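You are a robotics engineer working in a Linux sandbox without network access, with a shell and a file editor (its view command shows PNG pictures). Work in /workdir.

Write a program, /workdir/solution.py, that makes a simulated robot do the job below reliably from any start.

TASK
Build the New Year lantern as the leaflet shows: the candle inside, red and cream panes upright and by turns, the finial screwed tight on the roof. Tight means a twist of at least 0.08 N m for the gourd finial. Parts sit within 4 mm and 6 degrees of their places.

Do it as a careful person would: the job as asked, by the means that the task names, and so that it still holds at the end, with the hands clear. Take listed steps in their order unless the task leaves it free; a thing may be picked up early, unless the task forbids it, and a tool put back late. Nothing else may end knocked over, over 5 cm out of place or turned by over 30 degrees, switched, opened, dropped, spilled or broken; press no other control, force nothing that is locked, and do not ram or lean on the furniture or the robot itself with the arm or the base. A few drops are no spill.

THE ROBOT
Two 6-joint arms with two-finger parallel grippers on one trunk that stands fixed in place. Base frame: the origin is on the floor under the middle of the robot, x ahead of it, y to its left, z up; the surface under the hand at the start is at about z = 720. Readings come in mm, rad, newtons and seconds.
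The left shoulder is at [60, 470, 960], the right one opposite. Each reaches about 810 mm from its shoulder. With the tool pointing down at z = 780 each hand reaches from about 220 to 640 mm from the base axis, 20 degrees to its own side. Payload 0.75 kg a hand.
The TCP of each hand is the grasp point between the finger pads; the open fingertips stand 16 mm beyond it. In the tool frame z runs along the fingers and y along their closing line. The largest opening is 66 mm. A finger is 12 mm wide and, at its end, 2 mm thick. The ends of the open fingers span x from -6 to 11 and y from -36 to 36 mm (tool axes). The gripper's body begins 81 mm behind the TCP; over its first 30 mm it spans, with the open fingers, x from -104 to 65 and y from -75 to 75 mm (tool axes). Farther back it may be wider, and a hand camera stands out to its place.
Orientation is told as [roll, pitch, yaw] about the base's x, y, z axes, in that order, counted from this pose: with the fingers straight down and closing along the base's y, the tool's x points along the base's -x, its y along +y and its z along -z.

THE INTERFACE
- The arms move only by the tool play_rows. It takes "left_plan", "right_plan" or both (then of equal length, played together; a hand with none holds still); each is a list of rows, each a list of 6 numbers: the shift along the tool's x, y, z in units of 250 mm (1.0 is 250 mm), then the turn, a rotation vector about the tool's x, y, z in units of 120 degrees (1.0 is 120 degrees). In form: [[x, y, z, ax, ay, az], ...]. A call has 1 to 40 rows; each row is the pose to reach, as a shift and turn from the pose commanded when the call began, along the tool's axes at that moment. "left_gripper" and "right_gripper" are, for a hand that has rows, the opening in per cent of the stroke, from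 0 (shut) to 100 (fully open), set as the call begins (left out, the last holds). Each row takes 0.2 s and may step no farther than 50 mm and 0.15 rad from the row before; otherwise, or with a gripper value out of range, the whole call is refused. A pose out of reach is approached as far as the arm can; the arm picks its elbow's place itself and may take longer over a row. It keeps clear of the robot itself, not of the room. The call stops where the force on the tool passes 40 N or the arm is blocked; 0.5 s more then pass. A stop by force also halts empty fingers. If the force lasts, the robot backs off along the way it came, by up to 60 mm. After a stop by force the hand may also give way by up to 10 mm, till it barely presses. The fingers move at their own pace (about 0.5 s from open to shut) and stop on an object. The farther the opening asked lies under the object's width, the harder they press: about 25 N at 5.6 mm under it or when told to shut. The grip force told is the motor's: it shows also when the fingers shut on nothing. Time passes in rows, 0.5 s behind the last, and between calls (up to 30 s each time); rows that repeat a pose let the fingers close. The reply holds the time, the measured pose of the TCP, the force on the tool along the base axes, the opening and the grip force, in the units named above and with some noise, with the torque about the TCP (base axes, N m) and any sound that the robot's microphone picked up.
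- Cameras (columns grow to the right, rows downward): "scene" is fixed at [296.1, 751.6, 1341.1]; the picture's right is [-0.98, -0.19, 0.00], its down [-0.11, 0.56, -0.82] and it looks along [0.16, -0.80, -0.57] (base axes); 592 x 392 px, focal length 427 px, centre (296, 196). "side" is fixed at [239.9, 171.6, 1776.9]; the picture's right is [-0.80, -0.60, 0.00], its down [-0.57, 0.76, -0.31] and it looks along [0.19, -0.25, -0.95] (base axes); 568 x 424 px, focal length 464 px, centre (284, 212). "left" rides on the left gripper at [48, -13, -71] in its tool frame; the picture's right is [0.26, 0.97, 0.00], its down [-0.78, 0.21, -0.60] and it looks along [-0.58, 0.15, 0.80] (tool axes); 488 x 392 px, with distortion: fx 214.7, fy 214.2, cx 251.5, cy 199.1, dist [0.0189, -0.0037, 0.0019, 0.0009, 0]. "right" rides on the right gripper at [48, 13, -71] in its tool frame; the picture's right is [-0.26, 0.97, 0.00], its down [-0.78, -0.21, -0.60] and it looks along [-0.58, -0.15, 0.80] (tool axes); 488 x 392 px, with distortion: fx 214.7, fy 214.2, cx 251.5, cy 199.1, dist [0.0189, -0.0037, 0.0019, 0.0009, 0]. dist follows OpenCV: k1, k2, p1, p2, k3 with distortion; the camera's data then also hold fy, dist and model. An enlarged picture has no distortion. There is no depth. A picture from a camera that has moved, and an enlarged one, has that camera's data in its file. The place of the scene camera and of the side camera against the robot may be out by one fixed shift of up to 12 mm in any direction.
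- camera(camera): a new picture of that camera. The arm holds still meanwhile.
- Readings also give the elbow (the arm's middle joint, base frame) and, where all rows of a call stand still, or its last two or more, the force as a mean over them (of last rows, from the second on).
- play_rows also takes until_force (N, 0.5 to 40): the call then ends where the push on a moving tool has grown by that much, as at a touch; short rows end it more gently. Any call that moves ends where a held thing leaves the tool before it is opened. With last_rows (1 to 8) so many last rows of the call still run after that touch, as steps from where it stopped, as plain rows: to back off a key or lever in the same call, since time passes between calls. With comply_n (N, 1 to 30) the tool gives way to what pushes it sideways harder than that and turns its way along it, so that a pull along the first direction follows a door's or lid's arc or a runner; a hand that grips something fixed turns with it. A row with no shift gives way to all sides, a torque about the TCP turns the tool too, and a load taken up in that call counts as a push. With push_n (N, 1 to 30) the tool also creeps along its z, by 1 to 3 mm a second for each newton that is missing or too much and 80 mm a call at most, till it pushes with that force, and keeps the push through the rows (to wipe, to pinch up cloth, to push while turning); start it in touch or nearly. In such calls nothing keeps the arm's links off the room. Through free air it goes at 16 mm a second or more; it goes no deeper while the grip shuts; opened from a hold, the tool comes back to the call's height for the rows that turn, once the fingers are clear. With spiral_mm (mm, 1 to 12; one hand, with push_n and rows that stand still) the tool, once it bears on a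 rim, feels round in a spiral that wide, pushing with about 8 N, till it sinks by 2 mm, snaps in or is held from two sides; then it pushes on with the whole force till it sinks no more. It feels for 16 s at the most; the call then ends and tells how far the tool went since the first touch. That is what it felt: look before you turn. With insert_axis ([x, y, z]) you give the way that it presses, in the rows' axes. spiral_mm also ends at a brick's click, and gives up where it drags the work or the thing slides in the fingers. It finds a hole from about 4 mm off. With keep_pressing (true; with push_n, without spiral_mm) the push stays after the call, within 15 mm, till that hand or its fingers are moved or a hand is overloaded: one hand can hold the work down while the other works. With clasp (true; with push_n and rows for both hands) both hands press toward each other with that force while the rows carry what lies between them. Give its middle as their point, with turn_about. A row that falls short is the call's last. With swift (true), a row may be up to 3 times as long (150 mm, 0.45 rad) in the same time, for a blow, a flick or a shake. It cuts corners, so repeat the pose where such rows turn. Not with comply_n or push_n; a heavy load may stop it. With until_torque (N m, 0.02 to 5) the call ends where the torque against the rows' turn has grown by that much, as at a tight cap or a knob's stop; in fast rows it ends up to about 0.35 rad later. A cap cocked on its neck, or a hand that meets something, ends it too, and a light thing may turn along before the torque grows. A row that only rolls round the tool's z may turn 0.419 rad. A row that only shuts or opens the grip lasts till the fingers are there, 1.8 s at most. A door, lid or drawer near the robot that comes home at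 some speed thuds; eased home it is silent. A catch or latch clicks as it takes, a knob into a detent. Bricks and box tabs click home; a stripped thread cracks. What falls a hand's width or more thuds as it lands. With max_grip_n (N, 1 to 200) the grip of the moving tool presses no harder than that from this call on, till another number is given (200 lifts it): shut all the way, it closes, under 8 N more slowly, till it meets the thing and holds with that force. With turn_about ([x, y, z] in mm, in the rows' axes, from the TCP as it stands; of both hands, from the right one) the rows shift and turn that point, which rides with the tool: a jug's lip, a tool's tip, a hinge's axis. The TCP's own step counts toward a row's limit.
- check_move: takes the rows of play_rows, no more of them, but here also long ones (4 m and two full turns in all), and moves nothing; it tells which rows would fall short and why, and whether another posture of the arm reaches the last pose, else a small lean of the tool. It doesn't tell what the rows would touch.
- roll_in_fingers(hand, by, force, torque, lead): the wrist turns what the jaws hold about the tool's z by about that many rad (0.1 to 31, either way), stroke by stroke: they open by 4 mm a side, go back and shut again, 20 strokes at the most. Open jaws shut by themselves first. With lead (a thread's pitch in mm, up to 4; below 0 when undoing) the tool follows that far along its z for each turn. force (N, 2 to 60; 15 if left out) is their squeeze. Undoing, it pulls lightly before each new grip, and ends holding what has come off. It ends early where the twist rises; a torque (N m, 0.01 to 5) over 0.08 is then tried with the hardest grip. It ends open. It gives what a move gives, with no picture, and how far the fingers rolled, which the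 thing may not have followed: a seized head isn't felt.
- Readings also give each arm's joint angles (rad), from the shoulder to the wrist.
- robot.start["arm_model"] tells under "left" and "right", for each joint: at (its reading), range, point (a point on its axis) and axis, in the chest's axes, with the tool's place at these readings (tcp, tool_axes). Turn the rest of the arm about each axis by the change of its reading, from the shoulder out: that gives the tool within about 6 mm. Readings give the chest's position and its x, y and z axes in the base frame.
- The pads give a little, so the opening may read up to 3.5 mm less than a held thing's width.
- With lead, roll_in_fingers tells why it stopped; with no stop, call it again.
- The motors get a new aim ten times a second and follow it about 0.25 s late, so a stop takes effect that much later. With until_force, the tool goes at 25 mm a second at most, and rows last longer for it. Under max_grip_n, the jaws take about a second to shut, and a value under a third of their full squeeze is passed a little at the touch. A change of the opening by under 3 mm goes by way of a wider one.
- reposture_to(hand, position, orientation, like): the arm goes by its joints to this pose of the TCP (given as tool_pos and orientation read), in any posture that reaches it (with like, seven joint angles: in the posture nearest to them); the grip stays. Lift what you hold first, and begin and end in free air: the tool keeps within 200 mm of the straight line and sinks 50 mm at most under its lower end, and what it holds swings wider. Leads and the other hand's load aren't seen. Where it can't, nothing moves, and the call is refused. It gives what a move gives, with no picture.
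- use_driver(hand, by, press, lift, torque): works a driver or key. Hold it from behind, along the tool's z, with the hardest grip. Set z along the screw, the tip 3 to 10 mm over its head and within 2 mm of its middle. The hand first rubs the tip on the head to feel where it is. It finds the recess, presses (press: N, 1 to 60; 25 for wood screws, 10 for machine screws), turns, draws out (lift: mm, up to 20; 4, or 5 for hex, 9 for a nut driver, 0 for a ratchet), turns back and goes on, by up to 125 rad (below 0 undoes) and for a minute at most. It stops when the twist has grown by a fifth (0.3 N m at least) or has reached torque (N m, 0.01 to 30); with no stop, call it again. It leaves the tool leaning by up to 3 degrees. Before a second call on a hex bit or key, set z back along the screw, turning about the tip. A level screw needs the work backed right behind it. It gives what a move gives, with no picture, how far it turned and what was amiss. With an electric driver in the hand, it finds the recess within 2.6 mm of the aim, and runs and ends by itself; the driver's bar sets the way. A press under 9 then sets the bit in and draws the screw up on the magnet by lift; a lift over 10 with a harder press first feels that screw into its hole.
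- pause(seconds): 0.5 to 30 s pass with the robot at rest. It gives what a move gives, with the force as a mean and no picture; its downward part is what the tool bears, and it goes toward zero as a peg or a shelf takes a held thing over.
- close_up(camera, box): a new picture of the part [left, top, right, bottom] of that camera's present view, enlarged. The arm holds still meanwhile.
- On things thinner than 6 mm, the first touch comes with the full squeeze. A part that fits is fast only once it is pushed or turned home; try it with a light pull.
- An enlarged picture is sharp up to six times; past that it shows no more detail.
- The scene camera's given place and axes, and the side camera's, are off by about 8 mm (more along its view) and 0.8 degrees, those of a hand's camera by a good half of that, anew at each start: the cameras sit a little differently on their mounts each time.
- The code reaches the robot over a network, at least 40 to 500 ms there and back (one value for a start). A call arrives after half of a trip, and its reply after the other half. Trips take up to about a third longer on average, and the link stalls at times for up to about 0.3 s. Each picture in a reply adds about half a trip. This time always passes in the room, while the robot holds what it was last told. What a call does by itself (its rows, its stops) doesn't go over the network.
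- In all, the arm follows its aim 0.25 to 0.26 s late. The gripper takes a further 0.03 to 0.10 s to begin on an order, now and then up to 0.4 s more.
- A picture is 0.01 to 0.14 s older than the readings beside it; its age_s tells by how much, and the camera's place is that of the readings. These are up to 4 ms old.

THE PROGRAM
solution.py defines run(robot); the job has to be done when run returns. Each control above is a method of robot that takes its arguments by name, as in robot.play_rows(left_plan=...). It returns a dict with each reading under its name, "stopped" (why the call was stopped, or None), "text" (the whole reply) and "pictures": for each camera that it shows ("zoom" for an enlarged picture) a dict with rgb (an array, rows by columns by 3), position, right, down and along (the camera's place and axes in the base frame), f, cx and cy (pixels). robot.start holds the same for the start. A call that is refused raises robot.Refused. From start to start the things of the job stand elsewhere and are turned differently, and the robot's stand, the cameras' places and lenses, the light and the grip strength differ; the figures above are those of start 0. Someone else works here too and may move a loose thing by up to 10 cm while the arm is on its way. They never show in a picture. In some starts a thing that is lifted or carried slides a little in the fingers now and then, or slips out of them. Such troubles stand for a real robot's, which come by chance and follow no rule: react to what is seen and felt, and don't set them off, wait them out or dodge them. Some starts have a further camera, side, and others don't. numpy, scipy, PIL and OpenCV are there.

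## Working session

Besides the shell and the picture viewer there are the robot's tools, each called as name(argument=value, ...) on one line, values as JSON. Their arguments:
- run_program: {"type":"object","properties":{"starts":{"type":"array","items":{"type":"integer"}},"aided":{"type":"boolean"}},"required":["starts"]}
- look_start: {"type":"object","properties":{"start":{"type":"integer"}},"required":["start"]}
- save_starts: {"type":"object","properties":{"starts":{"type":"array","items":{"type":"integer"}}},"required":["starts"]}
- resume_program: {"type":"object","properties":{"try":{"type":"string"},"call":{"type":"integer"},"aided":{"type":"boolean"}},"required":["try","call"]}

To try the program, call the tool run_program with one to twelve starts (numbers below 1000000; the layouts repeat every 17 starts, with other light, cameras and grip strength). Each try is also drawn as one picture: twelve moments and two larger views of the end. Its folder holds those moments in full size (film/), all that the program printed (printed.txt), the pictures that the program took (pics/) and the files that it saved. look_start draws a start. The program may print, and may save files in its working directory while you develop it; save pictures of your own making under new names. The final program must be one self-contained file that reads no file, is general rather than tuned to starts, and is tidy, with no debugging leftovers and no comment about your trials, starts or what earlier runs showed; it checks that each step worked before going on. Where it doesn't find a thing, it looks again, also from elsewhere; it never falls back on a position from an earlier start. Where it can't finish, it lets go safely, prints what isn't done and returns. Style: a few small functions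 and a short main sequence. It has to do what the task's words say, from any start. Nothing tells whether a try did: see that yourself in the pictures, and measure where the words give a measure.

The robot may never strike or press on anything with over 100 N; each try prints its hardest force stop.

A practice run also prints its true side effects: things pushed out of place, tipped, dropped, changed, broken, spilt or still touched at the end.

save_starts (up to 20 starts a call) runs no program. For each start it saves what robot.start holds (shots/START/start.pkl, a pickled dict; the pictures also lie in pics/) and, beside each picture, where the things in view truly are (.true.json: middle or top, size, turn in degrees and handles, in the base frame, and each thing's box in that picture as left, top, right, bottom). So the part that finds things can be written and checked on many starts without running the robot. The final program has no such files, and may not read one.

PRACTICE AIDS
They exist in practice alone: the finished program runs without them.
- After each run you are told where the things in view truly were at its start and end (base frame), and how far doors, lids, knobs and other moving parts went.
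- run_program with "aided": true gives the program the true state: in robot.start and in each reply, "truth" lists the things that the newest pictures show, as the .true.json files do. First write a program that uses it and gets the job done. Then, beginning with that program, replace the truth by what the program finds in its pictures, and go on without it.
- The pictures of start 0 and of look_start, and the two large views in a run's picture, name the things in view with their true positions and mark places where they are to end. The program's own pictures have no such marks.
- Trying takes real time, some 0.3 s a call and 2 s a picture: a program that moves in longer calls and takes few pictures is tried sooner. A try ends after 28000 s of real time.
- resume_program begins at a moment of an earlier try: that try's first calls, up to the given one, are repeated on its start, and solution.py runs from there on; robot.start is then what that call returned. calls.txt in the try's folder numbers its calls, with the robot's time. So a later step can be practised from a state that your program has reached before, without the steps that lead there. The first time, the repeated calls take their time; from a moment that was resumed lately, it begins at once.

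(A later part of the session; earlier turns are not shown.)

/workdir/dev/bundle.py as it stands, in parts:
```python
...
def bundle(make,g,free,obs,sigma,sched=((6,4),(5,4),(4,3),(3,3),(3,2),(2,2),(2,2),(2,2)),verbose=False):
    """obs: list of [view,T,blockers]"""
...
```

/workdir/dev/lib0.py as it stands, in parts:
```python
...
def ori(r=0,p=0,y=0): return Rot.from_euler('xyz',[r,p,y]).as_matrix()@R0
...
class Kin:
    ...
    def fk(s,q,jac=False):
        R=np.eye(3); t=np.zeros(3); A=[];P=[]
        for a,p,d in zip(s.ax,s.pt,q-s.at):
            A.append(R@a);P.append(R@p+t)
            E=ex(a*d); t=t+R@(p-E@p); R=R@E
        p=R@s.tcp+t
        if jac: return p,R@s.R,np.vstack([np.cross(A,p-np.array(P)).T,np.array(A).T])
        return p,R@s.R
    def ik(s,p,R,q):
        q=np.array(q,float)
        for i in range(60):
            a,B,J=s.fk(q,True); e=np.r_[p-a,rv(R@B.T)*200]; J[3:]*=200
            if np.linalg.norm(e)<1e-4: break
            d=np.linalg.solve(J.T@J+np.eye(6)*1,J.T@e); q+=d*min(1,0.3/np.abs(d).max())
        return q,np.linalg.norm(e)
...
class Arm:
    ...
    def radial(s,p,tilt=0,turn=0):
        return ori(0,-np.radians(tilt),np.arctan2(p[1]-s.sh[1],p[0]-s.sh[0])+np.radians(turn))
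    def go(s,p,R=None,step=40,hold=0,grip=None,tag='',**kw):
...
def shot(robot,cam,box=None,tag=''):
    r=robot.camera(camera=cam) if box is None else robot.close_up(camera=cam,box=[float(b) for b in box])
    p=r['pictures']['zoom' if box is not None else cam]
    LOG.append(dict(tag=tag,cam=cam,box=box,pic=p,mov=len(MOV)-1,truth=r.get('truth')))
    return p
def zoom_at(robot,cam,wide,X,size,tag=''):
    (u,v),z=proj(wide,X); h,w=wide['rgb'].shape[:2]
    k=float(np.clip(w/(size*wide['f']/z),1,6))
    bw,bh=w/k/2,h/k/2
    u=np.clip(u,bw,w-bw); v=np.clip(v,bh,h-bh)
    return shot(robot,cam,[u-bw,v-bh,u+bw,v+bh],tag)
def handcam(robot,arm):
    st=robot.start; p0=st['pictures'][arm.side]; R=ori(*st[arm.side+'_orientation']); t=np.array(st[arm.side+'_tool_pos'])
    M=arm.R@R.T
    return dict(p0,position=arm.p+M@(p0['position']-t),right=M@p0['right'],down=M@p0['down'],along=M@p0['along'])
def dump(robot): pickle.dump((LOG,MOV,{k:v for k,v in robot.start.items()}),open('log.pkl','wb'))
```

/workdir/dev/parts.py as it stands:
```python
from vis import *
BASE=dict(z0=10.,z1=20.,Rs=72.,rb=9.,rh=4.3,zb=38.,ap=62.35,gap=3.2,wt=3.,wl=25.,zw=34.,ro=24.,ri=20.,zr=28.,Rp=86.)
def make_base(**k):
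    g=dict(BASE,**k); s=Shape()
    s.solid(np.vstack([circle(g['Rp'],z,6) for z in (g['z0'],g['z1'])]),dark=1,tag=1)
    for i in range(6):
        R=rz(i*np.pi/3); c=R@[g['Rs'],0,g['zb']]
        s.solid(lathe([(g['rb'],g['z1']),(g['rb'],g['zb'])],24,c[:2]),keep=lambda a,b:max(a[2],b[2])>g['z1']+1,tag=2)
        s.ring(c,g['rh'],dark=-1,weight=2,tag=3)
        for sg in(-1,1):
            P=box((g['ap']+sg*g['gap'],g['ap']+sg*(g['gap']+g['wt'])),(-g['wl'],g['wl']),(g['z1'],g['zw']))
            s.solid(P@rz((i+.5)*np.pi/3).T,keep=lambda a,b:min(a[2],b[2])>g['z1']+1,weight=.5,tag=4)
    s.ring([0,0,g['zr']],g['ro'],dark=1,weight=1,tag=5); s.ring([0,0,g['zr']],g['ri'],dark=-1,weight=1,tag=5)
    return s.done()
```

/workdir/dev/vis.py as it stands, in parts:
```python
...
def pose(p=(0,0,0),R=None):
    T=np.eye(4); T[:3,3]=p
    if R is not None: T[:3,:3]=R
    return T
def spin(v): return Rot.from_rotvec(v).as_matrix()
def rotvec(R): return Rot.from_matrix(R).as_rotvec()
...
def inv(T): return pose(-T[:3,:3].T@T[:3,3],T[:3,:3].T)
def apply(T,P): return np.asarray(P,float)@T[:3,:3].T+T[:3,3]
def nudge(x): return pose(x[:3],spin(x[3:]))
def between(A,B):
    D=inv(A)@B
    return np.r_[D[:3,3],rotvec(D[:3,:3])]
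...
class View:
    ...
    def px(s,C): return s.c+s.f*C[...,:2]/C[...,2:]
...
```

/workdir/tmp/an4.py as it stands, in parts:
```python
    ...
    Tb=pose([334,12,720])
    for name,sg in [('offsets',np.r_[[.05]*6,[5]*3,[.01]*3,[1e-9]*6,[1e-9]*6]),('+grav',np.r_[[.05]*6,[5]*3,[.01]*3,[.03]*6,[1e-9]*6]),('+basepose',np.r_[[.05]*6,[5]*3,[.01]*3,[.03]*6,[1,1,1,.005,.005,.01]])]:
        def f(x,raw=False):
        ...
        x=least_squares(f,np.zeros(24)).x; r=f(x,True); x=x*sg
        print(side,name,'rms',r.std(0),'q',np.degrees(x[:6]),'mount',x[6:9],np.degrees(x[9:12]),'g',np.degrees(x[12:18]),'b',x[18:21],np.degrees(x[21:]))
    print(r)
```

```bash
cd /workdir
cat > tmp/an5.py <<'E'
import sys,re; sys.path.insert(0,'dev')
from lib0 import *
LOG,MOV,st=pickle.load(open('runs/005_start5/log.pkl','rb'))
for side in ['left','right']:
    K=Kin(st,side); X=[];Y=[]
    for m in MOV:
        if m['side']!=side: continue
        q,_=K.ik(m['p'],m['R'],m['q']); qc,e=K.ik(m['cp'],m['cR'],m['q'])
        M=eval(re.search(side+r'_wrist_torque: (.*)',m['text']).group(1))
        J=K.fk(q,True)[2]; Y.append(J[:3].T@m['F']/1e3+J[3:].T@M); X.append(q-qc)
    X=np.array(X);Y=np.array(Y)
    for j in range(6):
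        a=np.polyfit(X[:,j],Y[:,j],1); print(side,j,a,np.std(np.polyval(a,X[:,j])-Y[:,j]).round(3),np.percentile(Y[:,j],[2,98]))
E
python3 tmp/an5.py
cat dev/lib0.py > solution.py; cat >> solution.py <<'E'
def run(robot):
    L=Arm(robot,'left'); R=Arm(robot,'right')
    def look(A,p,tilt,turn,targets,grip=None):
        A.go(p,A.radial(p,tilt,turn),grip=grip,hold=2); 
        for tag,X,size in targets: zoom_at(robot,A.side,handcam(robot,A),X,size,tag)
    B=np.array([334,12,740.])
    for A in (L,R):
        p=[280,np.sign(A.sh[1])*330,1000]
        for g in (100,40,0):
            look(A,p,0,0,[],g); shot(robot,A.side,[0,0,488,392],'fingers'); shot(robot,A.side,[160,100,350,252],'tips')
            if A is L:
                for c in ('scene','side'): zoom_at(robot,c,robot.start['pictures'][c],A.p+[0,0,50],260,'hand')
    look(L,[300,330,860],30,0,[('posts',[450,315,800],330),('post',[450,335,850],60),('post',[450,335,750],60)],100)
    look(L,[380,330,810],45,0,[('post',[450,335,850],60),('post',[450,295,750],60)])
    look(L,[380,330,930],30,0,[])
    look(L,[420,330,930],0,0,[('posts',[450,315,800],330)])
    look(L,[470,230,930],10,0,[('candle',[520,220,760],110)])
    look(L,[560,340,900],15,0,[('crown',[605,345,740],260),('candle',[520,220,760],110),('finial',[690,340,740],400)])
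    look(L,[590,345,820],20,0,[('crown',[605,345,740],260)])
    look(L,[590,345,850],10,70,[('crown',[605,345,740],260)])
    look(L,[560,345,950],10,0,[])
    look(L,[320,130,950],10,0,[])
    look(L,[400,130,800],30,60,[('candle',[520,220,760],110),('posts',[450,315,800],330)])
    look(L,[330,130,900],10,0,[])
    look(L,[325,45,790],0,0,[('slot',[290,60,750],70),('slot',[334,12,745],70)])
    look(L,[280,330,1000],0,0,[])
    look(R,[330,-315,880],25,0,[('panes',[470,-315,790],350)],100)
    look(R,[370,-315,810],45,0,[('panes',[442,-315,790],200),('panes',[442,-315,745],80)])
    look(R,[370,-315,930],20,0,[])
    look(R,[442,-300,900],0,70,[('panes',[442,-290,790],200)])
    look(R,[550,-350,930],20,0,[('roof',[623,-354,760],260),('knob',[623,-354,790],70)])
    look(R,[600,-350,860],25,0,[('roof',[623,-354,760],260),('knob',[623,-354,790],70)])
    look(R,[500,-150,950],20,0,[])
    look(R,[540,-190,960],25,0,[])
    look(L,[330,130,980],10,0,[])
    for c in ('scene','side'):
        for tag,X,s in [('roof',[623,-354,760],240),('posts',[450,315,790],330),('panes',[470,-315,790],300),('crown',[605,345,740],250)]: zoom_at(robot,c,robot.start['pictures'][c],X,s,tag)
    dump(robot)
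E
```

```text
left 0 [64.73 -0.12] 0.274 [-0.43  0.65]
left 1 [24.1  0.1] 1.328 [-2.46  3.05]
left 2 [364.37   0.73] 1.476 [-4.63  5.18]
left 3 [-1.02  0.  ] 0.093 [-0.17  0.21]
left 4 [-75.44   0.31] 1.465 [-2.89  3.  ]
left 5 [-0.84  0.01] 0.032 [-0.06  0.06]
right 0 [62.87  0.04] 0.263 [-0.6   0.59]
right 1 [16.62  0.21] 1.376 [-2.38  2.92]
right 2 [349.77   0.83] 1.285 [-4.91  5.25]
right 3 [12.13  0.05] 0.09 [-0.16  0.22]
right 4 [-106.65    0.61] 1.589 [-3.09  3.18]
right 5 [-0.87  0.01] 0.032 [-0.06  0.07]
```

run_program(starts=[5])

```text
start 5: the program ran to its end; ended at 95 s after 79 calls; force stops 0; side effects: none; picture: runs/006_start5/film.png
truly, at the start (base frame, mm): lantern base middle [334.0, 12.0, 739.0], turned 84.0 degrees; lantern post middle [450.0, 415.0, 798.0], turned -90.0 degrees; lantern post middle [450.0, 375.0, 798.0], turned -90.0 degrees; lantern post middle [450.0, 335.0, 798.0], turned -90.0 degrees; lantern post middle [450.0, 295.0, 798.0], turned -90.0 degrees; lantern post middle [450.0, 255.0, 798.0], turned -90.0 degrees; lantern post middle [450.0, 215.0, 798.0], turned -90.0 degrees; lantern crown middle [605.0, 345.0, 742.0], turned -90.0 degrees; battery candle middle [520.0, 220.0, 761.0], turned -90.0 degrees; red lantern pane middle [442.0, -233.0, 787.0], turned -90.0 degrees; cream lantern pane middle [442.0, -397.0, 787.0], turned -90.0 degrees; red lantern pane middle [442.0, -315.0, 787.0], turned -90.0 degrees; cream lantern pane middle [495.0, -233.0, 787.0], turned -90.0 degrees; red lantern pane middle [495.0, -397.0, 787.0], turned -90.0 degrees; cream lantern pane middle [495.0, -315.0, 787.0], turned -90.0 degrees; lantern roof middle [623.0, -354.0, 765.0], turned -85.0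 degrees
truly, at the end (base frame, mm): lantern base middle [334.0, 12.0, 739.0], turned 84.0 degrees; lantern post middle [450.0, 415.0, 798.0], turned -90.0 degrees; lantern post middle [450.0, 375.0, 798.0], turned -90.0 degrees; lantern post middle [450.0, 335.0, 798.0], turned -90.0 degrees; lantern post middle [450.0, 295.0, 798.0], turned -90.0 degrees; lantern post middle [450.0, 255.0, 798.0], turned -90.0 degrees; lantern post middle [450.0, 215.0, 798.0], turned -90.0 degrees; lantern crown middle [605.0, 345.0, 742.0], turned -90.0 degrees; battery candle middle [520.0, 220.0, 761.0], turned -90.0 degrees; red lantern pane middle [442.0, -233.0, 787.0], turned -90.0 degrees; cream lantern pane middle [442.0, -397.0, 787.0], turned -90.0 degrees; red lantern pane middle [442.0, -315.0, 787.0], turned -90.0 degrees; cream lantern pane middle [495.0, -233.0, 787.0], turned -90.0 degrees; red lantern pane middle [495.0, -397.0, 787.0], turned -90.0 degrees; cream lantern pane middle [495.0, -315.0, 787.0], turned -90.0 degrees; lantern roof middle [623.0, -354.0, 765.0], turned -85.0 degrees
```

```bash
cd /workdir; cat > dev/sheet.py <<'E'
import cv2,numpy as np
def sheet(ims,path,cols=4,size=(488,392),labels=None):
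    out=[]
    for i,im in enumerate(ims):
        s=min(size[0]/im.shape[1],size[1]/im.shape[0]); im=cv2.resize(im,None,fx=s,fy=s,interpolation=cv2.INTER_AREA if s<1 else cv2.INTER_CUBIC)
        c=np.zeros((size[1],size[0],3),np.uint8); c[:im.shape[0],:im.shape[1]]=im[:size[1],:size[0]]
        if labels: cv2.putText(c,str(labels[i]),(4,16),0,.55,(0,0,0),3); cv2.putText(c,str(labels[i]),(4,16),0,.55,(0,255,255),1)
        out.append(c)
    while len(out)%cols: out.append(out[0]*0)
    cv2.imwrite(path,np.vstack([np.hstack(out[i:i+cols]) for i in range(0,len(out),cols)]))
def bgr(p): return (255*(p['rgb'][:,:,::-1]/255.)**0.7).astype(np.uint8)
E
python3 - <<'E'
import sys,pickle; sys.path.insert(0,'dev')
from sheet import *
LOG,MOV,st=pickle.load(open('runs/006_start5/log.pkl','rb'))
print([(i,l['tag']) for i,l in enumerate(LOG)])
I=[0,1,2,3,4,5,8,9]; sheet([bgr(LOG[i]['pic']) for i in I],'tmp/a.png',labels=I)
I=list(range(18,42)); sheet([bgr(LOG[i]['pic']) for i in I],'tmp/b.png',cols=6,size=(330,265),labels=I)
E
```

```text
[(0, 'fingers'), (1, 'tips'), (2, 'hand'), (3, 'hand'), (4, 'fingers'), (5, 'tips'), (6, 'hand'), (7, 'hand'), (8, 'fingers'), (9, 'tips'), (10, 'hand'), (11, 'hand'), (12, 'fingers'), (13, 'tips'), (14, 'fingers'), (15, 'tips'), (16, 'fingers'), (17, 'tips'), (18, 'posts'), (19, 'post'), (20, 'post'), (21, 'post'), (22, 'post'), (23, 'posts'), (24, 'candle'), (25, 'crown'), (26, 'candle'), (27, 'finial'), (28, 'crown'), (29, 'crown'), (30, 'candle'), (31, 'posts'), (32, 'slot'), (33, 'slot'), (34, 'panes'), (35, 'panes'), (36, 'panes'), (37, 'panes'), (38, 'roof'), (39, 'knob'), (40, 'roof'), (41, 'knob'), (42, 'roof'), (43, 'posts'), (44, 'panes'), (45, 'crown'), (46, 'roof'), (47, 'posts'), (48, 'panes'), (49, 'crown')]
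```

View /workdir/tmp/a.png

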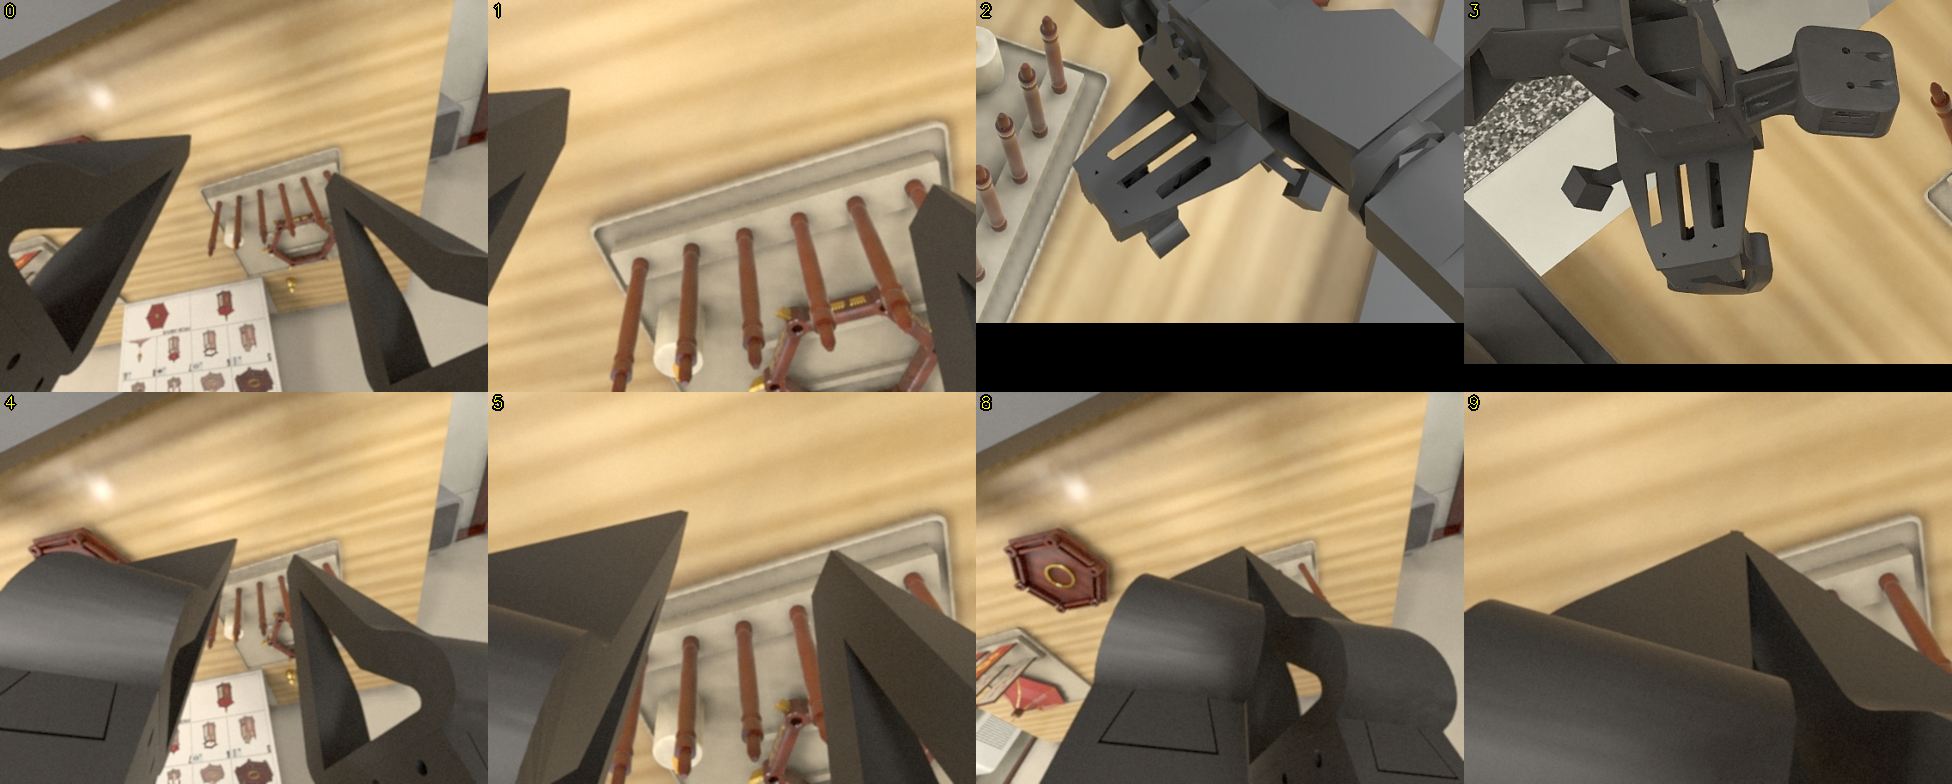

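View /workdir/tmp/b.png

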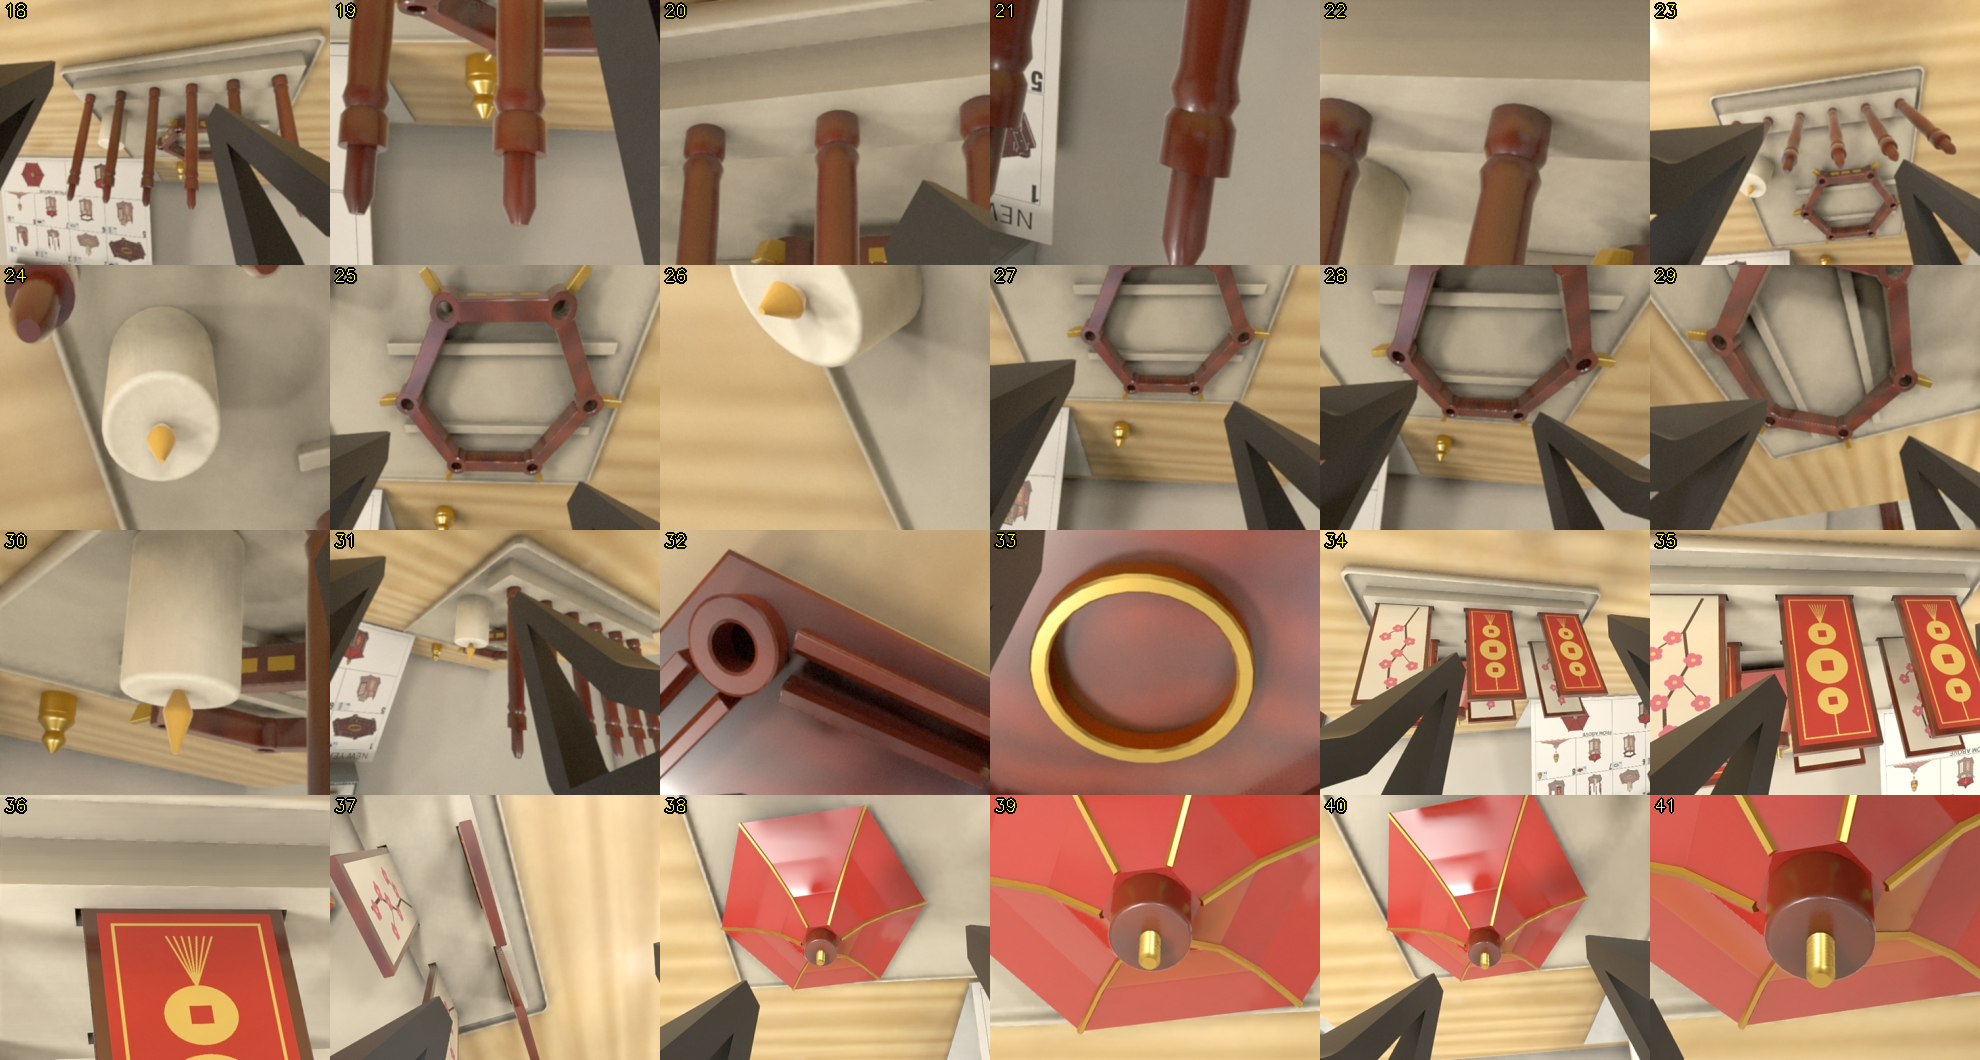

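```bash
cd /workdir; python3 - <<'E'
import sys,pickle; sys.path.insert(0,'dev')
from sheet import *
LOG,MOV,st=pickle.load(open('runs/006_start5/log.pkl','rb'))
ims=[]
for i in (0,4,12,14):
    p=LOG[i]['pic']; im=cv2.resize((255*(p['rgb'][:,:,::-1]/255.)**0.55).astype(np.uint8),None,fx=2,fy=2,interpolation=cv2.INTER_CUBIC)[200:]
    ims.append(im); print(i,p['f'],p['cx'],p['cy'],MOV[LOG[i]['mov']]['w'])
cv2.imwrite('tmp/a.png',np.vstack([np.hstack(ims[:2]),np.hstack(ims[2:])]))
E
```

```text
0 216.7 251.6 199.8 66.0
4 216.7 251.6 199.8 26.0
12 216.7 251.6 199.8 66.0
14 216.7 251.6 199.8 26.0
```

View /workdir/tmp/a.png

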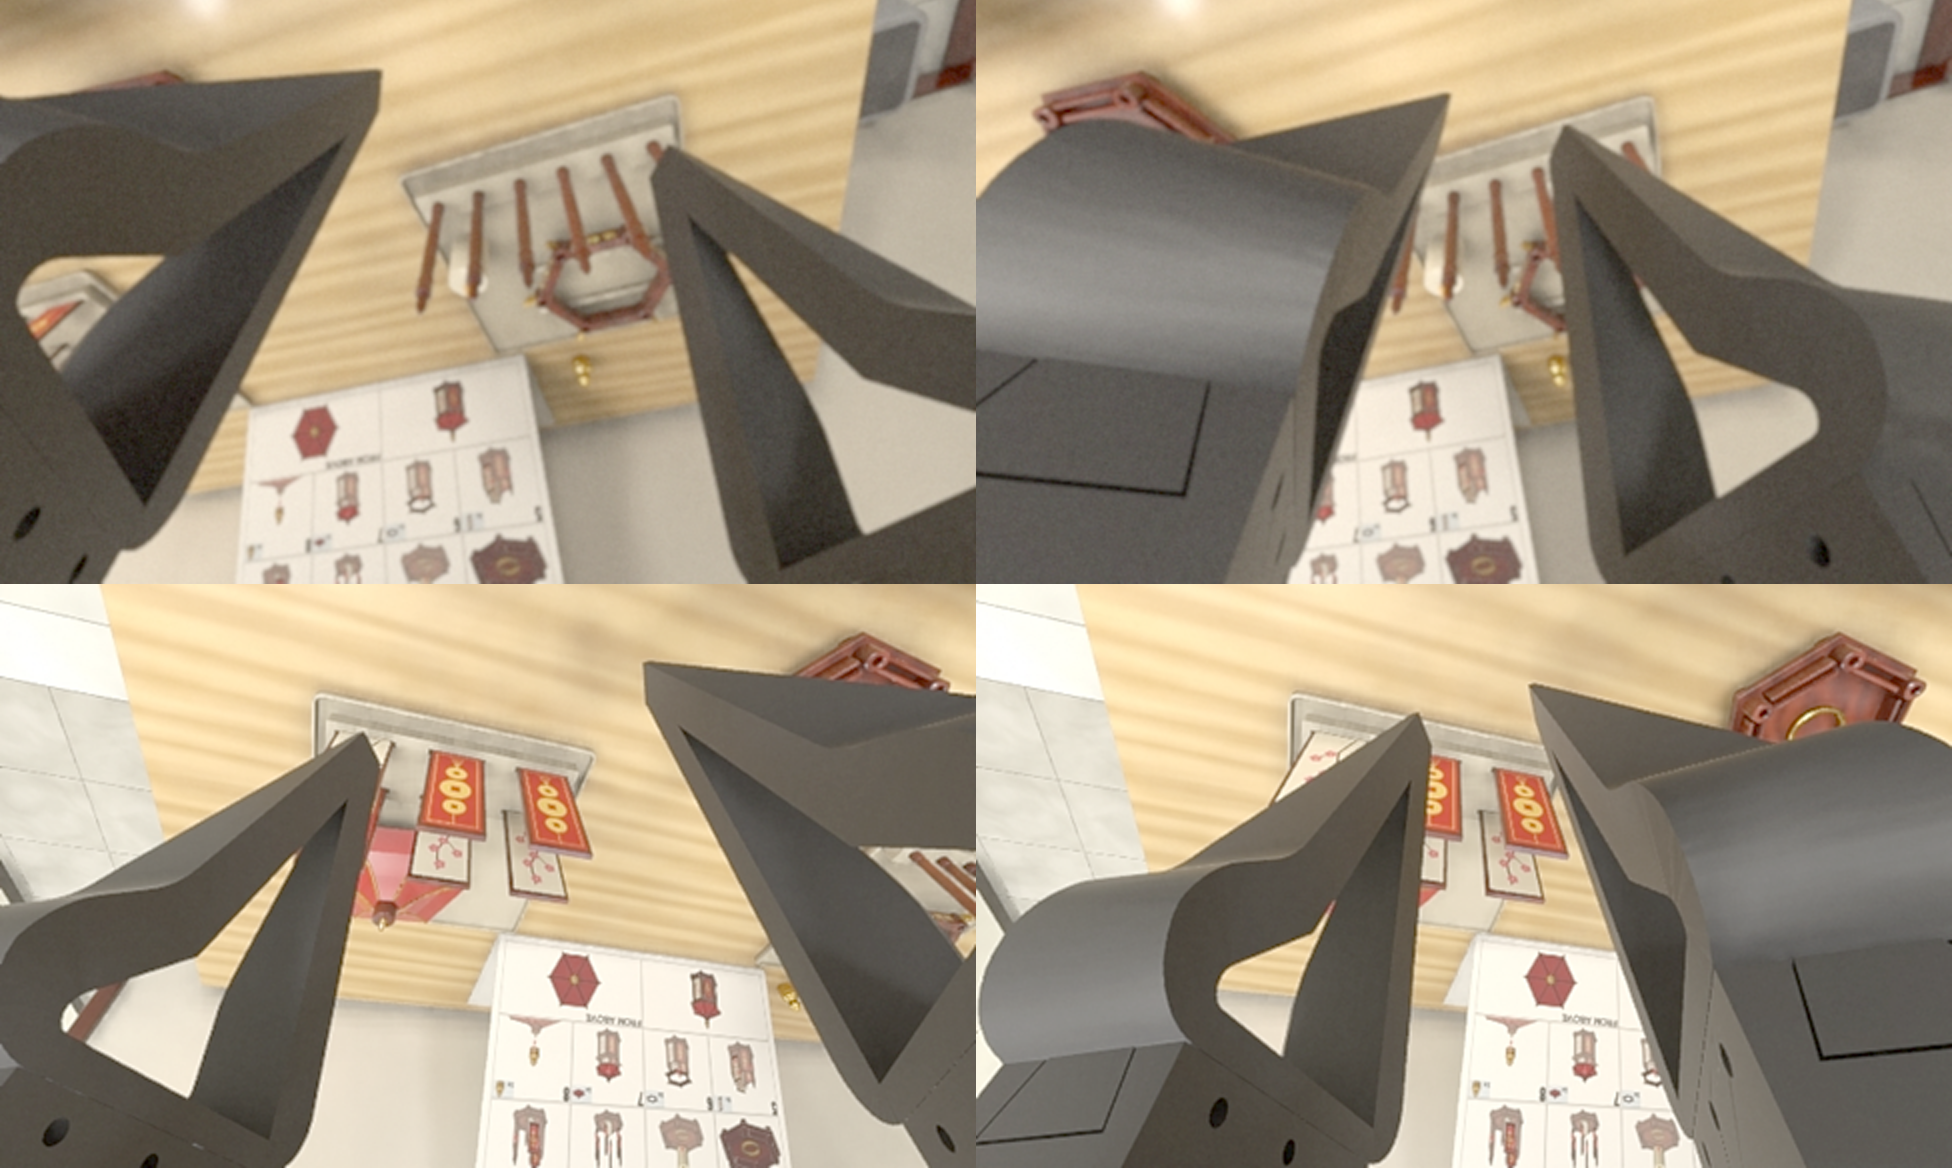

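```bash
cd /workdir; cat > tmp/an6.py <<'E'
import sys; sys.path.insert(0,'dev')
from lib0 import *
from vis import *
from scipy.optimize import least_squares
LOG,MOV,st=pickle.load(open('runs/006_start5/log.pkl','rb'))
P={'A':(0,0,0),'B':(4,976,0),'C':(12,0,584),'D':(14,976,584)}
V={'tip+':dict(A=((381,71),(668,145)),B=((1449,93),(1564,125)),C=((362,732),(644,661)),D=((1416,713),(1531,684))),
'tip-':dict(A=((378,108),(652,178)),B=((1441,130),(1551,160)),C=((379,766),(647,702)),D=((1430,745),(1538,722))),
'apex':dict(A=((344,137),(692,217)),B=(None,(1575,195)),C=((347,798),(680,727)),D=((1412,778),None)),
'conc':dict(A=((195,153),(890,308)),B=((1385,195),(1718,272)),C=((175,885),(830,748)),D=((1290,857),(1605,787))),
'wbot':dict(A=((146,504),(780,567)),B=((1312,512),(1625,553)),C=((270,1140),(881,1083)),D=((1374,1130),(1679,1098))),
'wkink':dict(A=((195,255),(862,377)),B=((1335,315),(1697,352)),C=((197,957),(860,847)),D=((1275,945),(1630,885))),
}
def cam(k):
    l=LOG[P[k][0]]; m=MOV[l['mov']]; v=View(l['pic']); return v,inv(pose(m['p'],m['R']))@v.T,m['w']
C={k:cam(k) for k in P}; print(C['A'][1],C['C'][1])
def f(x):
    r=[]
    for i,(n,o) in enumerate(V.items()):
        p=x[12+3*i:15+3*i]
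        for k,pair in o.items():
            v,M,w=C[k]; M=M@nudge(x[:6] if k in 'AB' else x[6:12])
            for sg,uv in zip((-1,1),pair):
                if uv: r+=list(v.px(apply(inv(M),[p[0],sg*(w/2+p[1]),p[2]]))+.5-[(uv[0]-P[k][1])/2,(uv[1]-P[k][2]+200)/2])
    return np.r_[r,x[:12]/([4,4,4,.007,.007,.007]*2)*.5,(x[14]-16)*5,(x[12]-x[15]-12)*1,(x[12]+x[15])*3]
s=least_squares(f,np.r_[np.zeros(12),[6,0,16]*len(V)]); print(np.std(s.fun)); x=s.x
print(x[:3],np.degrees(x[3:6]),x[6:9],np.degrees(x[9:12]))
for i,n in enumerate(V): print(n,x[12+3*i:15+3*i])
def onplane(k,sg,uv,dy=0):
    v,M,w=C[k]; M=M@nudge(x[:6] if k in 'AB' else x[6:12])
    d=M[:3,:3]@np.r_[(np.array([(uv[0]-P[k][1])/2,(uv[1]-P[k][2]+200)/2])-.5-v.c)/v.f,1]
    return M[:3,3]+d*(sg*(w/2+dy)-M[1,3])/d[1]
for uv in [(1235,868),(1190,892),(1166,950),(1172,1010),(1190,1045),(1365,1160),(1395,1130),(1085,1165)]: print('inner face',uv,onplane('D',-1,uv))
pickle.dump(x,open('tmp/fing.pkl','wb'))
E
python3 tmp/an6.py
```

```text
[[  0.26  -0.78  -0.58  47.75]
 [  0.97   0.21   0.15 -13.34]
 [ -0.    -0.6    0.8  -71.01]
 [  0.     0.     0.     1.  ]] [[ -0.25  -0.78  -0.58  49.64]
 [  0.97  -0.2   -0.15  13.26]
 [ -0.    -0.6    0.8  -71.21]
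 [  0.     0.     0.     1.  ]]
2.406814341635074
[-3.76  4.34 -2.48] [-0.18 -0.68 -0.37] [ 2.59  5.14 -3.34] [ 0.02 -1.39  0.67]
tip+ [ 4.97  1.06 16.01]
tip- [-4.96  1.12 16.19]
apex [-1.3   2.65 -2.94]
conc [ 15.9    6.92 -39.45]
wbot [-20.87   7.95 -57.05]
wkink [  5.77   8.27 -44.32]
inner face (1235, 868) [ 25.88 -13.   -51.68]
inner face (1190, 892) [ 28.13 -13.   -56.04]
inner face (1166, 950) [ 27.14 -13.   -60.23]
inner face (1172, 1010) [ 24.25 -13.   -62.92]
inner face (1190, 1045) [ 21.51 -13.   -64.01]
inner face (1365, 1160) [ -6.7 -13.  -64.1]
inner face (1395, 1130) [-13.07 -13.   -59.91]
inner face (1085, 1165) [ 24.17 -13.   -70.9 ]
```

```bash
cd /workdir; python3 - <<'E'
s=open('tmp/an6.py').read()
s=s.replace("return v,inv(pose(m['p'],m['R']))@v.T,m['w']","side=l['cam']; M=inv(pose(st[side+'_tool_pos'],ori(*st[side+'_orientation'])))@View(st['pictures'][side]).T; print(between(M,inv(pose(m['p'],m['R']))@v.T)); return v,M,m['w']")
s=s.replace("x=s.x\n","x=s.x; print(s.fun[:-15].round(1))\n")
open('tmp/an6.py','w').write(s)
E
python3 tmp/an6.py
```

```text
[-0.11  0.38  0.21  0.   -0.    0.  ]
[-0.24  0.31  0.05  0.    0.    0.  ]
[ 0.8  -0.32 -0.63 -0.   -0.   -0.  ]
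[ 0.8  -0.32 -0.63 -0.    0.    0.  ]
[[  0.26  -0.78  -0.58  48.2 ]
 [  0.97   0.21   0.15 -13.34]
 [ -0.    -0.6    0.8  -70.96]
 [  0.     0.     0.     1.  ]] [[ -0.25  -0.78  -0.58  49.23]
 [  0.97  -0.2   -0.15  12.32]
 [ -0.    -0.6    0.8  -70.89]
 [  0.     0.     0.     1.  ]]
2.4016051484911225
[  1.2   0.2   0.8  -0.5   0.2   0.6   1.6  -0.4   0.6   0.6  -0.1  -0.4  -0.5   0.3  -0.4  -0.2   0.6   1.9  -0.6  -0.6  -0.4   1.1   0.6  -0.5   0.9  -0.5   0.4  -1.1  -0.4   1.1   0.5  -0.8   2.2
  -0.2  -1.8  -1.2   0.9  -0.3  -0.2   1.9  -0.2  -1.1  -2.5   2.2   3.1   1.6  -1.9  -3.2  -1.6   2.3   0.7  -0.3  -1.7   0.1   0.1  -0.8  -4.5   0.1  -0.4   1.    3.   -1.7  -0.7  -0.7  -2.4   3.6
  -0.1  -0.4  -0.9  -1.5   0.1   1.3  -3.2  -1.6  -1.    1.4 -10.1   2.6  -0.6   2.9   7.   -9.7   0.8   3.   -1.5   2.4  -1.4   0.5  12.3  -2.7   3.   -1.6]
[-3.97  4.64 -2.11] [-0.16 -0.64 -0.37] [ 3.37  4.77 -3.79] [-0.01 -1.38  0.66]
tip+ [ 4.95  1.01 16.01]
tip- [-4.95  1.07 16.18]
apex [-1.3   2.61 -2.88]
conc [ 15.89   6.85 -39.36]
wbot [-20.8    7.88 -56.91]
wkink [  5.79   8.2  -44.22]
inner face (1235, 868) [ 25.84 -13.   -51.54]
inner face (1190, 892) [ 28.08 -13.   -55.89]
inner face (1166, 950) [ 27.09 -13.   -60.08]
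inner face (1172, 1010) [ 24.2  -13.   -62.76]
inner face (1190, 1045) [ 21.46 -13.   -63.85]
inner face (1365, 1160) [ -6.73 -13.   -63.93]
inner face (1395, 1130) [-13.1  -13.   -59.74]
inner face (1085, 1165) [ 24.11 -13.   -70.73]
```

```bash
cd /workdir; cat > tmp/an7.py <<'E'
import sys; sys.path.insert(0,'dev')
from lib0 import *
from vis import *
for side in ('left','right'):
    A=[]
    for s in range(17):
        st=pickle.load(open(f'shots/{s}/start.pkl','rb'))
        M=inv(pose(st[side+'_tool_pos'],ori(*st[side+'_orientation'])))@View(st['pictures'][side]).T
        K=Kin(st,side); M2=inv(pose(K.tcp,K.R))@View(st['pictures'][side]).T
        A.append(np.r_[M[:3,3],np.degrees(rotvec(M[:3,:3])),M2[:3,3],st['pictures'][side]['f'],st['pictures'][side]['cx']])
    A=np.array(A); print(side,A.mean(0),'\n',A.std(0))
for run in ('005','006'):
  LOG,MOV,st=pickle.load(open(f'runs/{run}_start5/log.pkl','rb'))
  for side in ('left','right'):
    A=[]
    for l in LOG:
        if l['cam']!=side: continue
        m=MOV[l['mov']]; M=inv(pose(m['p'],m['R']))@View(l['pic']).T; A.append(np.r_[M[:3,3],np.degrees(rotvec(M[:3,:3]))])
    A=np.array(A); print(run,side,A.mean(0),A.std(0)); 
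    if run=='005': print(A[:,:3].T)
E
python3 tmp/an7.py
```

```text
left [ 48.04 -12.64 -70.95 -31.15 -23.99  72.42  48.02 -12.59 -70.98 214.7  251.5 ] 
 [0.46 0.39 0.14 0.06 0.05 0.06 0.43 0.4  0.09 0.   0.  ]
right [ 47.88  12.72 -70.9  -25.66 -33.37 100.8   47.84  12.77 -70.91 214.7  251.5 ] 
 [0.79 0.85 0.41 0.06 0.04 0.07 0.81 0.79 0.4  0.   0.  ]
005 left [ 47.62 -13.07 -70.86 -31.19 -23.91  72.36] [0.52 0.32 0.3  0.11 0.11 0.08]
[[ 47.56  47.57  47.58  47.34  46.94  48.24  47.33  48.21  48.05  47.13  48.06  47.49  46.66  48.54]
 [-13.27 -13.34 -12.71 -13.26 -12.74 -13.51 -12.43 -13.06 -12.69 -12.9  -13.17 -13.28 -13.52 -13.15]
 [-70.66 -70.88 -70.4  -70.76 -71.15 -70.78 -71.09 -71.38 -71.   -70.46 -70.67 -71.2  -70.45 -71.16]]
005 right [ 48.76  13.32 -71.08 -25.76 -33.34 100.71] [0.7  0.71 0.47 0.13 0.12 0.11]
[[ 47.55  49.    48.86  49.08  48.57  48.09  49.18  48.1   48.84  48.79  49.82  48.44  48.    50.28]
 [ 14.12  13.41  13.85  12.77  13.5   13.75  12.35  11.29  13.31  13.6   13.54  13.63  13.76  13.53]
 [-70.43 -71.24 -70.19 -71.44 -71.61 -71.03 -70.79 -71.2  -71.08 -71.19 -72.14 -70.68 -71.07 -71.02]]
006 left [ 47.84 -13.37 -70.91 -31.21 -23.91  72.37] [0.28 0.14 0.22 0.05 0.06 0.03]
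006 right [ 49.28  13.02 -71.34 -25.72 -33.32 100.74] [0.36 0.33 0.39 0.03 0.05 0.05]
```

```bash
cd /workdir; python3 - <<'E'
s=open('tmp/an4.py').read()
s=s.replace("    Tb=pose","    Mn=D[0][1]; D0=D\n    Tb=pose")
s=s.replace("    for name,sg in [","    for mode in ('cam','tool','joints'):\n     D=D0 if mode=='cam' else [(q,Mn,T) for q,M,T in D0] if mode=='tool' else [(m['q'],Mn,Tc) for c,m,Tv,Tc in res if c==side]\n     for name,sg in [")
s=s.replace("print(side,name,","if name=='+basepose': print(side,mode,").replace("    print(r)\n","")
open('tmp/an4b.py','w').write(s)
E
python3 tmp/an4b.py
```

```text
left cam rms [0.26 0.21 0.13 0.08 0.14 0.04] q [-0.29  0.95 -0.39 -1.01  0.91  0.08] mount [-3.84  1.45 -1.86] [-0.06 -0.35 -0.2 ] g [ 0.   -0.4   0.36 -0.07 -0.04  0.02] b [-0.67  0.67  0.11] [-0.48  0.46  0.69]
left tool rms [0.35 0.46 0.26 0.11 0.15 0.09] q [-0.28  0.75 -0.01 -0.99  1.04  0.17] mount [-3.15  1.38 -2.17] [ 0.01 -0.33 -0.21] g [ 0.   -0.4   0.11 -0.04 -0.49  0.01] b [-1.29  1.73  0.83] [-0.49  0.51  0.66]
left joints rms [0.34 0.49 0.42 0.09 0.14 0.09] q [-0.26  0.67  0.06 -1.01  0.98  0.05] mount [-2.98  1.46 -2.44] [ 0.02 -0.34 -0.21] g [-0.   -0.41  0.17 -0.03 -0.53  0.02] b [-1.55  2.25  1.11] [-0.46  0.5   0.53]
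right cam rms [0.18 0.2  0.29 0.06 0.06 0.03] q [-0.65 -0.04 -0.22  1.86 -0.11  1.62] mount [-0.76  1.95 -5.26] [ 0.15 -0.    0.15] g [-0.    0.16 -0.09 -0.1  -0.16 -0.02] b [ 0.42  0.89 -0.12] [-0.11  0.16 -0.21]
right tool rms [0.26 0.56 0.39 0.13 0.09 0.1 ] q [-0.54 -0.48  0.63  1.84  0.06  1.8 ] mount [-2.44  2.39 -5.84] [0.27 0.02 0.14] g [ 0.    0.35 -0.73 -0.37 -0.77 -0.01] b [0.05 0.18 0.45] [-0.21  0.2  -0.12]
right joints rms [0.34 0.57 0.34 0.14 0.09 0.1 ] q [-0.53 -0.22  0.71  1.85 -0.06  1.92] mount [-2.43  2.3  -5.77] [ 0.3  -0.01  0.13] g [-0.    0.12 -0.77 -0.07 -0.89 -0.  ] b [0.17 0.48 0.31] [-0.14  0.19 -0.25]
```

```bash
cd /workdir; cat > tmp/an8.py <<'E'
import sys; sys.path.insert(0,'dev')
from lib0 import *
from vis import *
LOG,MOV,st=pickle.load(open('runs/005_start5/log.pkl','rb'))
for side in ('left','right'):
    K=Kin(st,side)
    Q=np.array([K.ik(m['p'],m['R'],m['q'])[0] for m in MOV if m['side']==side and m['tag']=='small'])
    Qr=np.array([m['q'] for m in MOV if m['side']==side and m['tag']=='small'])
    for j in (0,1,2): print(side,j,np.round((Q[40:64,j]-Q[40,j])*1e3,1))
    print([round(abs(np.exp(2j*np.pi*Q[:,j]/(2*np.pi/4096)).mean()),2) for j in range(6)])
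    M=[]
    Mn=pose([48,-12.8 if side=='left' else 12.8,-70.9],spin(np.radians([-31.15,-23.99,72.42] if side=='left' else [-25.66,-33.37,100.8])))
    for l in LOG:
        if l['cam']==side:
            m=MOV[l['mov']]; T=View(l['pic']).T@inv(Mn)
            M.append((K.ik(T[:3,3],T[:3,:3],m['q'])[0]-K.ik(m['p'],m['R'],m['q'])[0])*1e3)
    print(np.array(M).T.round(1))
E
python3 tmp/an8.py
```

```text
left 0 [  0.    1.9   1.9   1.6  -2.2  -5.6  -8.9 -12.7 -13.7 -13.8 -14.3 -15.1 -15.1 -15.  -15.  -15.2 -14.7 -14.7 -15.7 -15.8 -15.8 -15.4 -15.4 -15.7]
left 1 [ 0.   0.4  0.4  0.4  0.2  0.5  1.   1.1  0.9  0.5  0.6  0.3 -0.9 -0.8 -0.4 -1.  -1.3 -1.  -1.1 -1.5 -0.7 -0.3  0.2 -0.4]
left 2 [ 0.  -0.3 -0.3  0.   0.5  1.1  1.   0.5  1.1  1.  -0.  -0.3  0.4 -1.4 -2.  -1.7 -2.9 -3.5 -3.4 -2.8 -2.8 -1.8 -1.9  1.1]
[np.float64(0.06), np.float64(0.04), np.float64(0.2), np.float64(0.24), np.float64(0.02), np.float64(0.18)]
[[ 1.4  1.5  0.   1.1 -0.2  1.4  1.1  0.1 -0.4  0.7  2.4  1.   1.6  0.8]
 [ 1.6  1.1  2.6  2.2  4.3  1.2  1.7  0.4 -0.5  1.2  0.9  2.   3.5  0.4]
 [-2.1 -2.  -2.9 -3.8 -7.8 -1.8 -3.6 -2.4  0.4 -2.2  0.5 -5.  -6.2 -0.7]
 [-1.3 -2.5 -2.1 -0.1 -0.5 -1.2 -1.2  0.9  0.8 -9.5 10.8 -1.4 -2.3 -0.5]
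 [ 0.4  1.1  1.7  2.5  6.7  1.1  1.5  3.1 -0.3 -2.2 -3.4  6.1  0.4  5.6]
 [ 1.3  5.7  3.4  0.1  1.9  6.5  2.2  3.1 -0.9 11.1 -7.7  4.   5.1  2.2]]
right 0 [ 0.  -2.4 -2.5 -0.3  0.1  4.7  8.4 10.6 11.1 11.  11.6 11.8 12.7 12.6 13.6 13.5 13.4 13.6 12.9 13.4 13.4 13.5 13.5 13.9]
right 1 [ 0.   0.5  0.7  0.6  0.2  1.3  1.1  1.9  1.1 -0.7  1.1  0.7  0.7 -0.5 -0.3  0.1 -2.  -1.1 -1.6 -1.5 -1.4 -0.1 -0.9 -0.9]
right 2 [ 0.  -0.1 -1.1 -2.1 -1.4 -2.5 -2.2 -3.2 -2.  -0.2 -3.3 -3.  -4.2 -5.9 -7.7 -8.5 -6.1 -7.5 -6.7 -6.7 -7.1 -8.4 -5.9 -2.6]
[np.float64(0.22), np.float64(0.08), np.float64(0.12), np.float64(0.22), np.float64(0.03), np.float64(0.22)]
[[  3.5   1.2   2.3  -0.5   1.4   1.2   1.6   1.7   1.    1.6   2.1   1.6   2.    1.6]
 [  1.2  -3.5  -0.4  -4.1  -2.6  -3.5  -4.7  -2.9  -2.7  -2.8  -1.9   0.2  -1.9  -5.8]
 [ -0.9   5.3   4.3   6.1   2.1   5.9   8.6   3.5   4.1   6.5   9.8   0.9   2.8   9.4]
 [ -1.2   1.9   1.1   2.6   0.9  -0.3  -0.2  -0.1   2.    3.2   0.8   0.2  -0.7   0.8]
 [ -2.8  -2.8  -4.3  -3.    0.7  -2.5  -6.3   3.7  -1.7  -8.6 -11.9   0.8  -4.    0.6]
 [ -0.   -2.6  -1.3  -3.3  -0.6  -2.8   5.1   1.5  -3.9  -3.2  -0.8   0.4   0.7  -0.2]]
```

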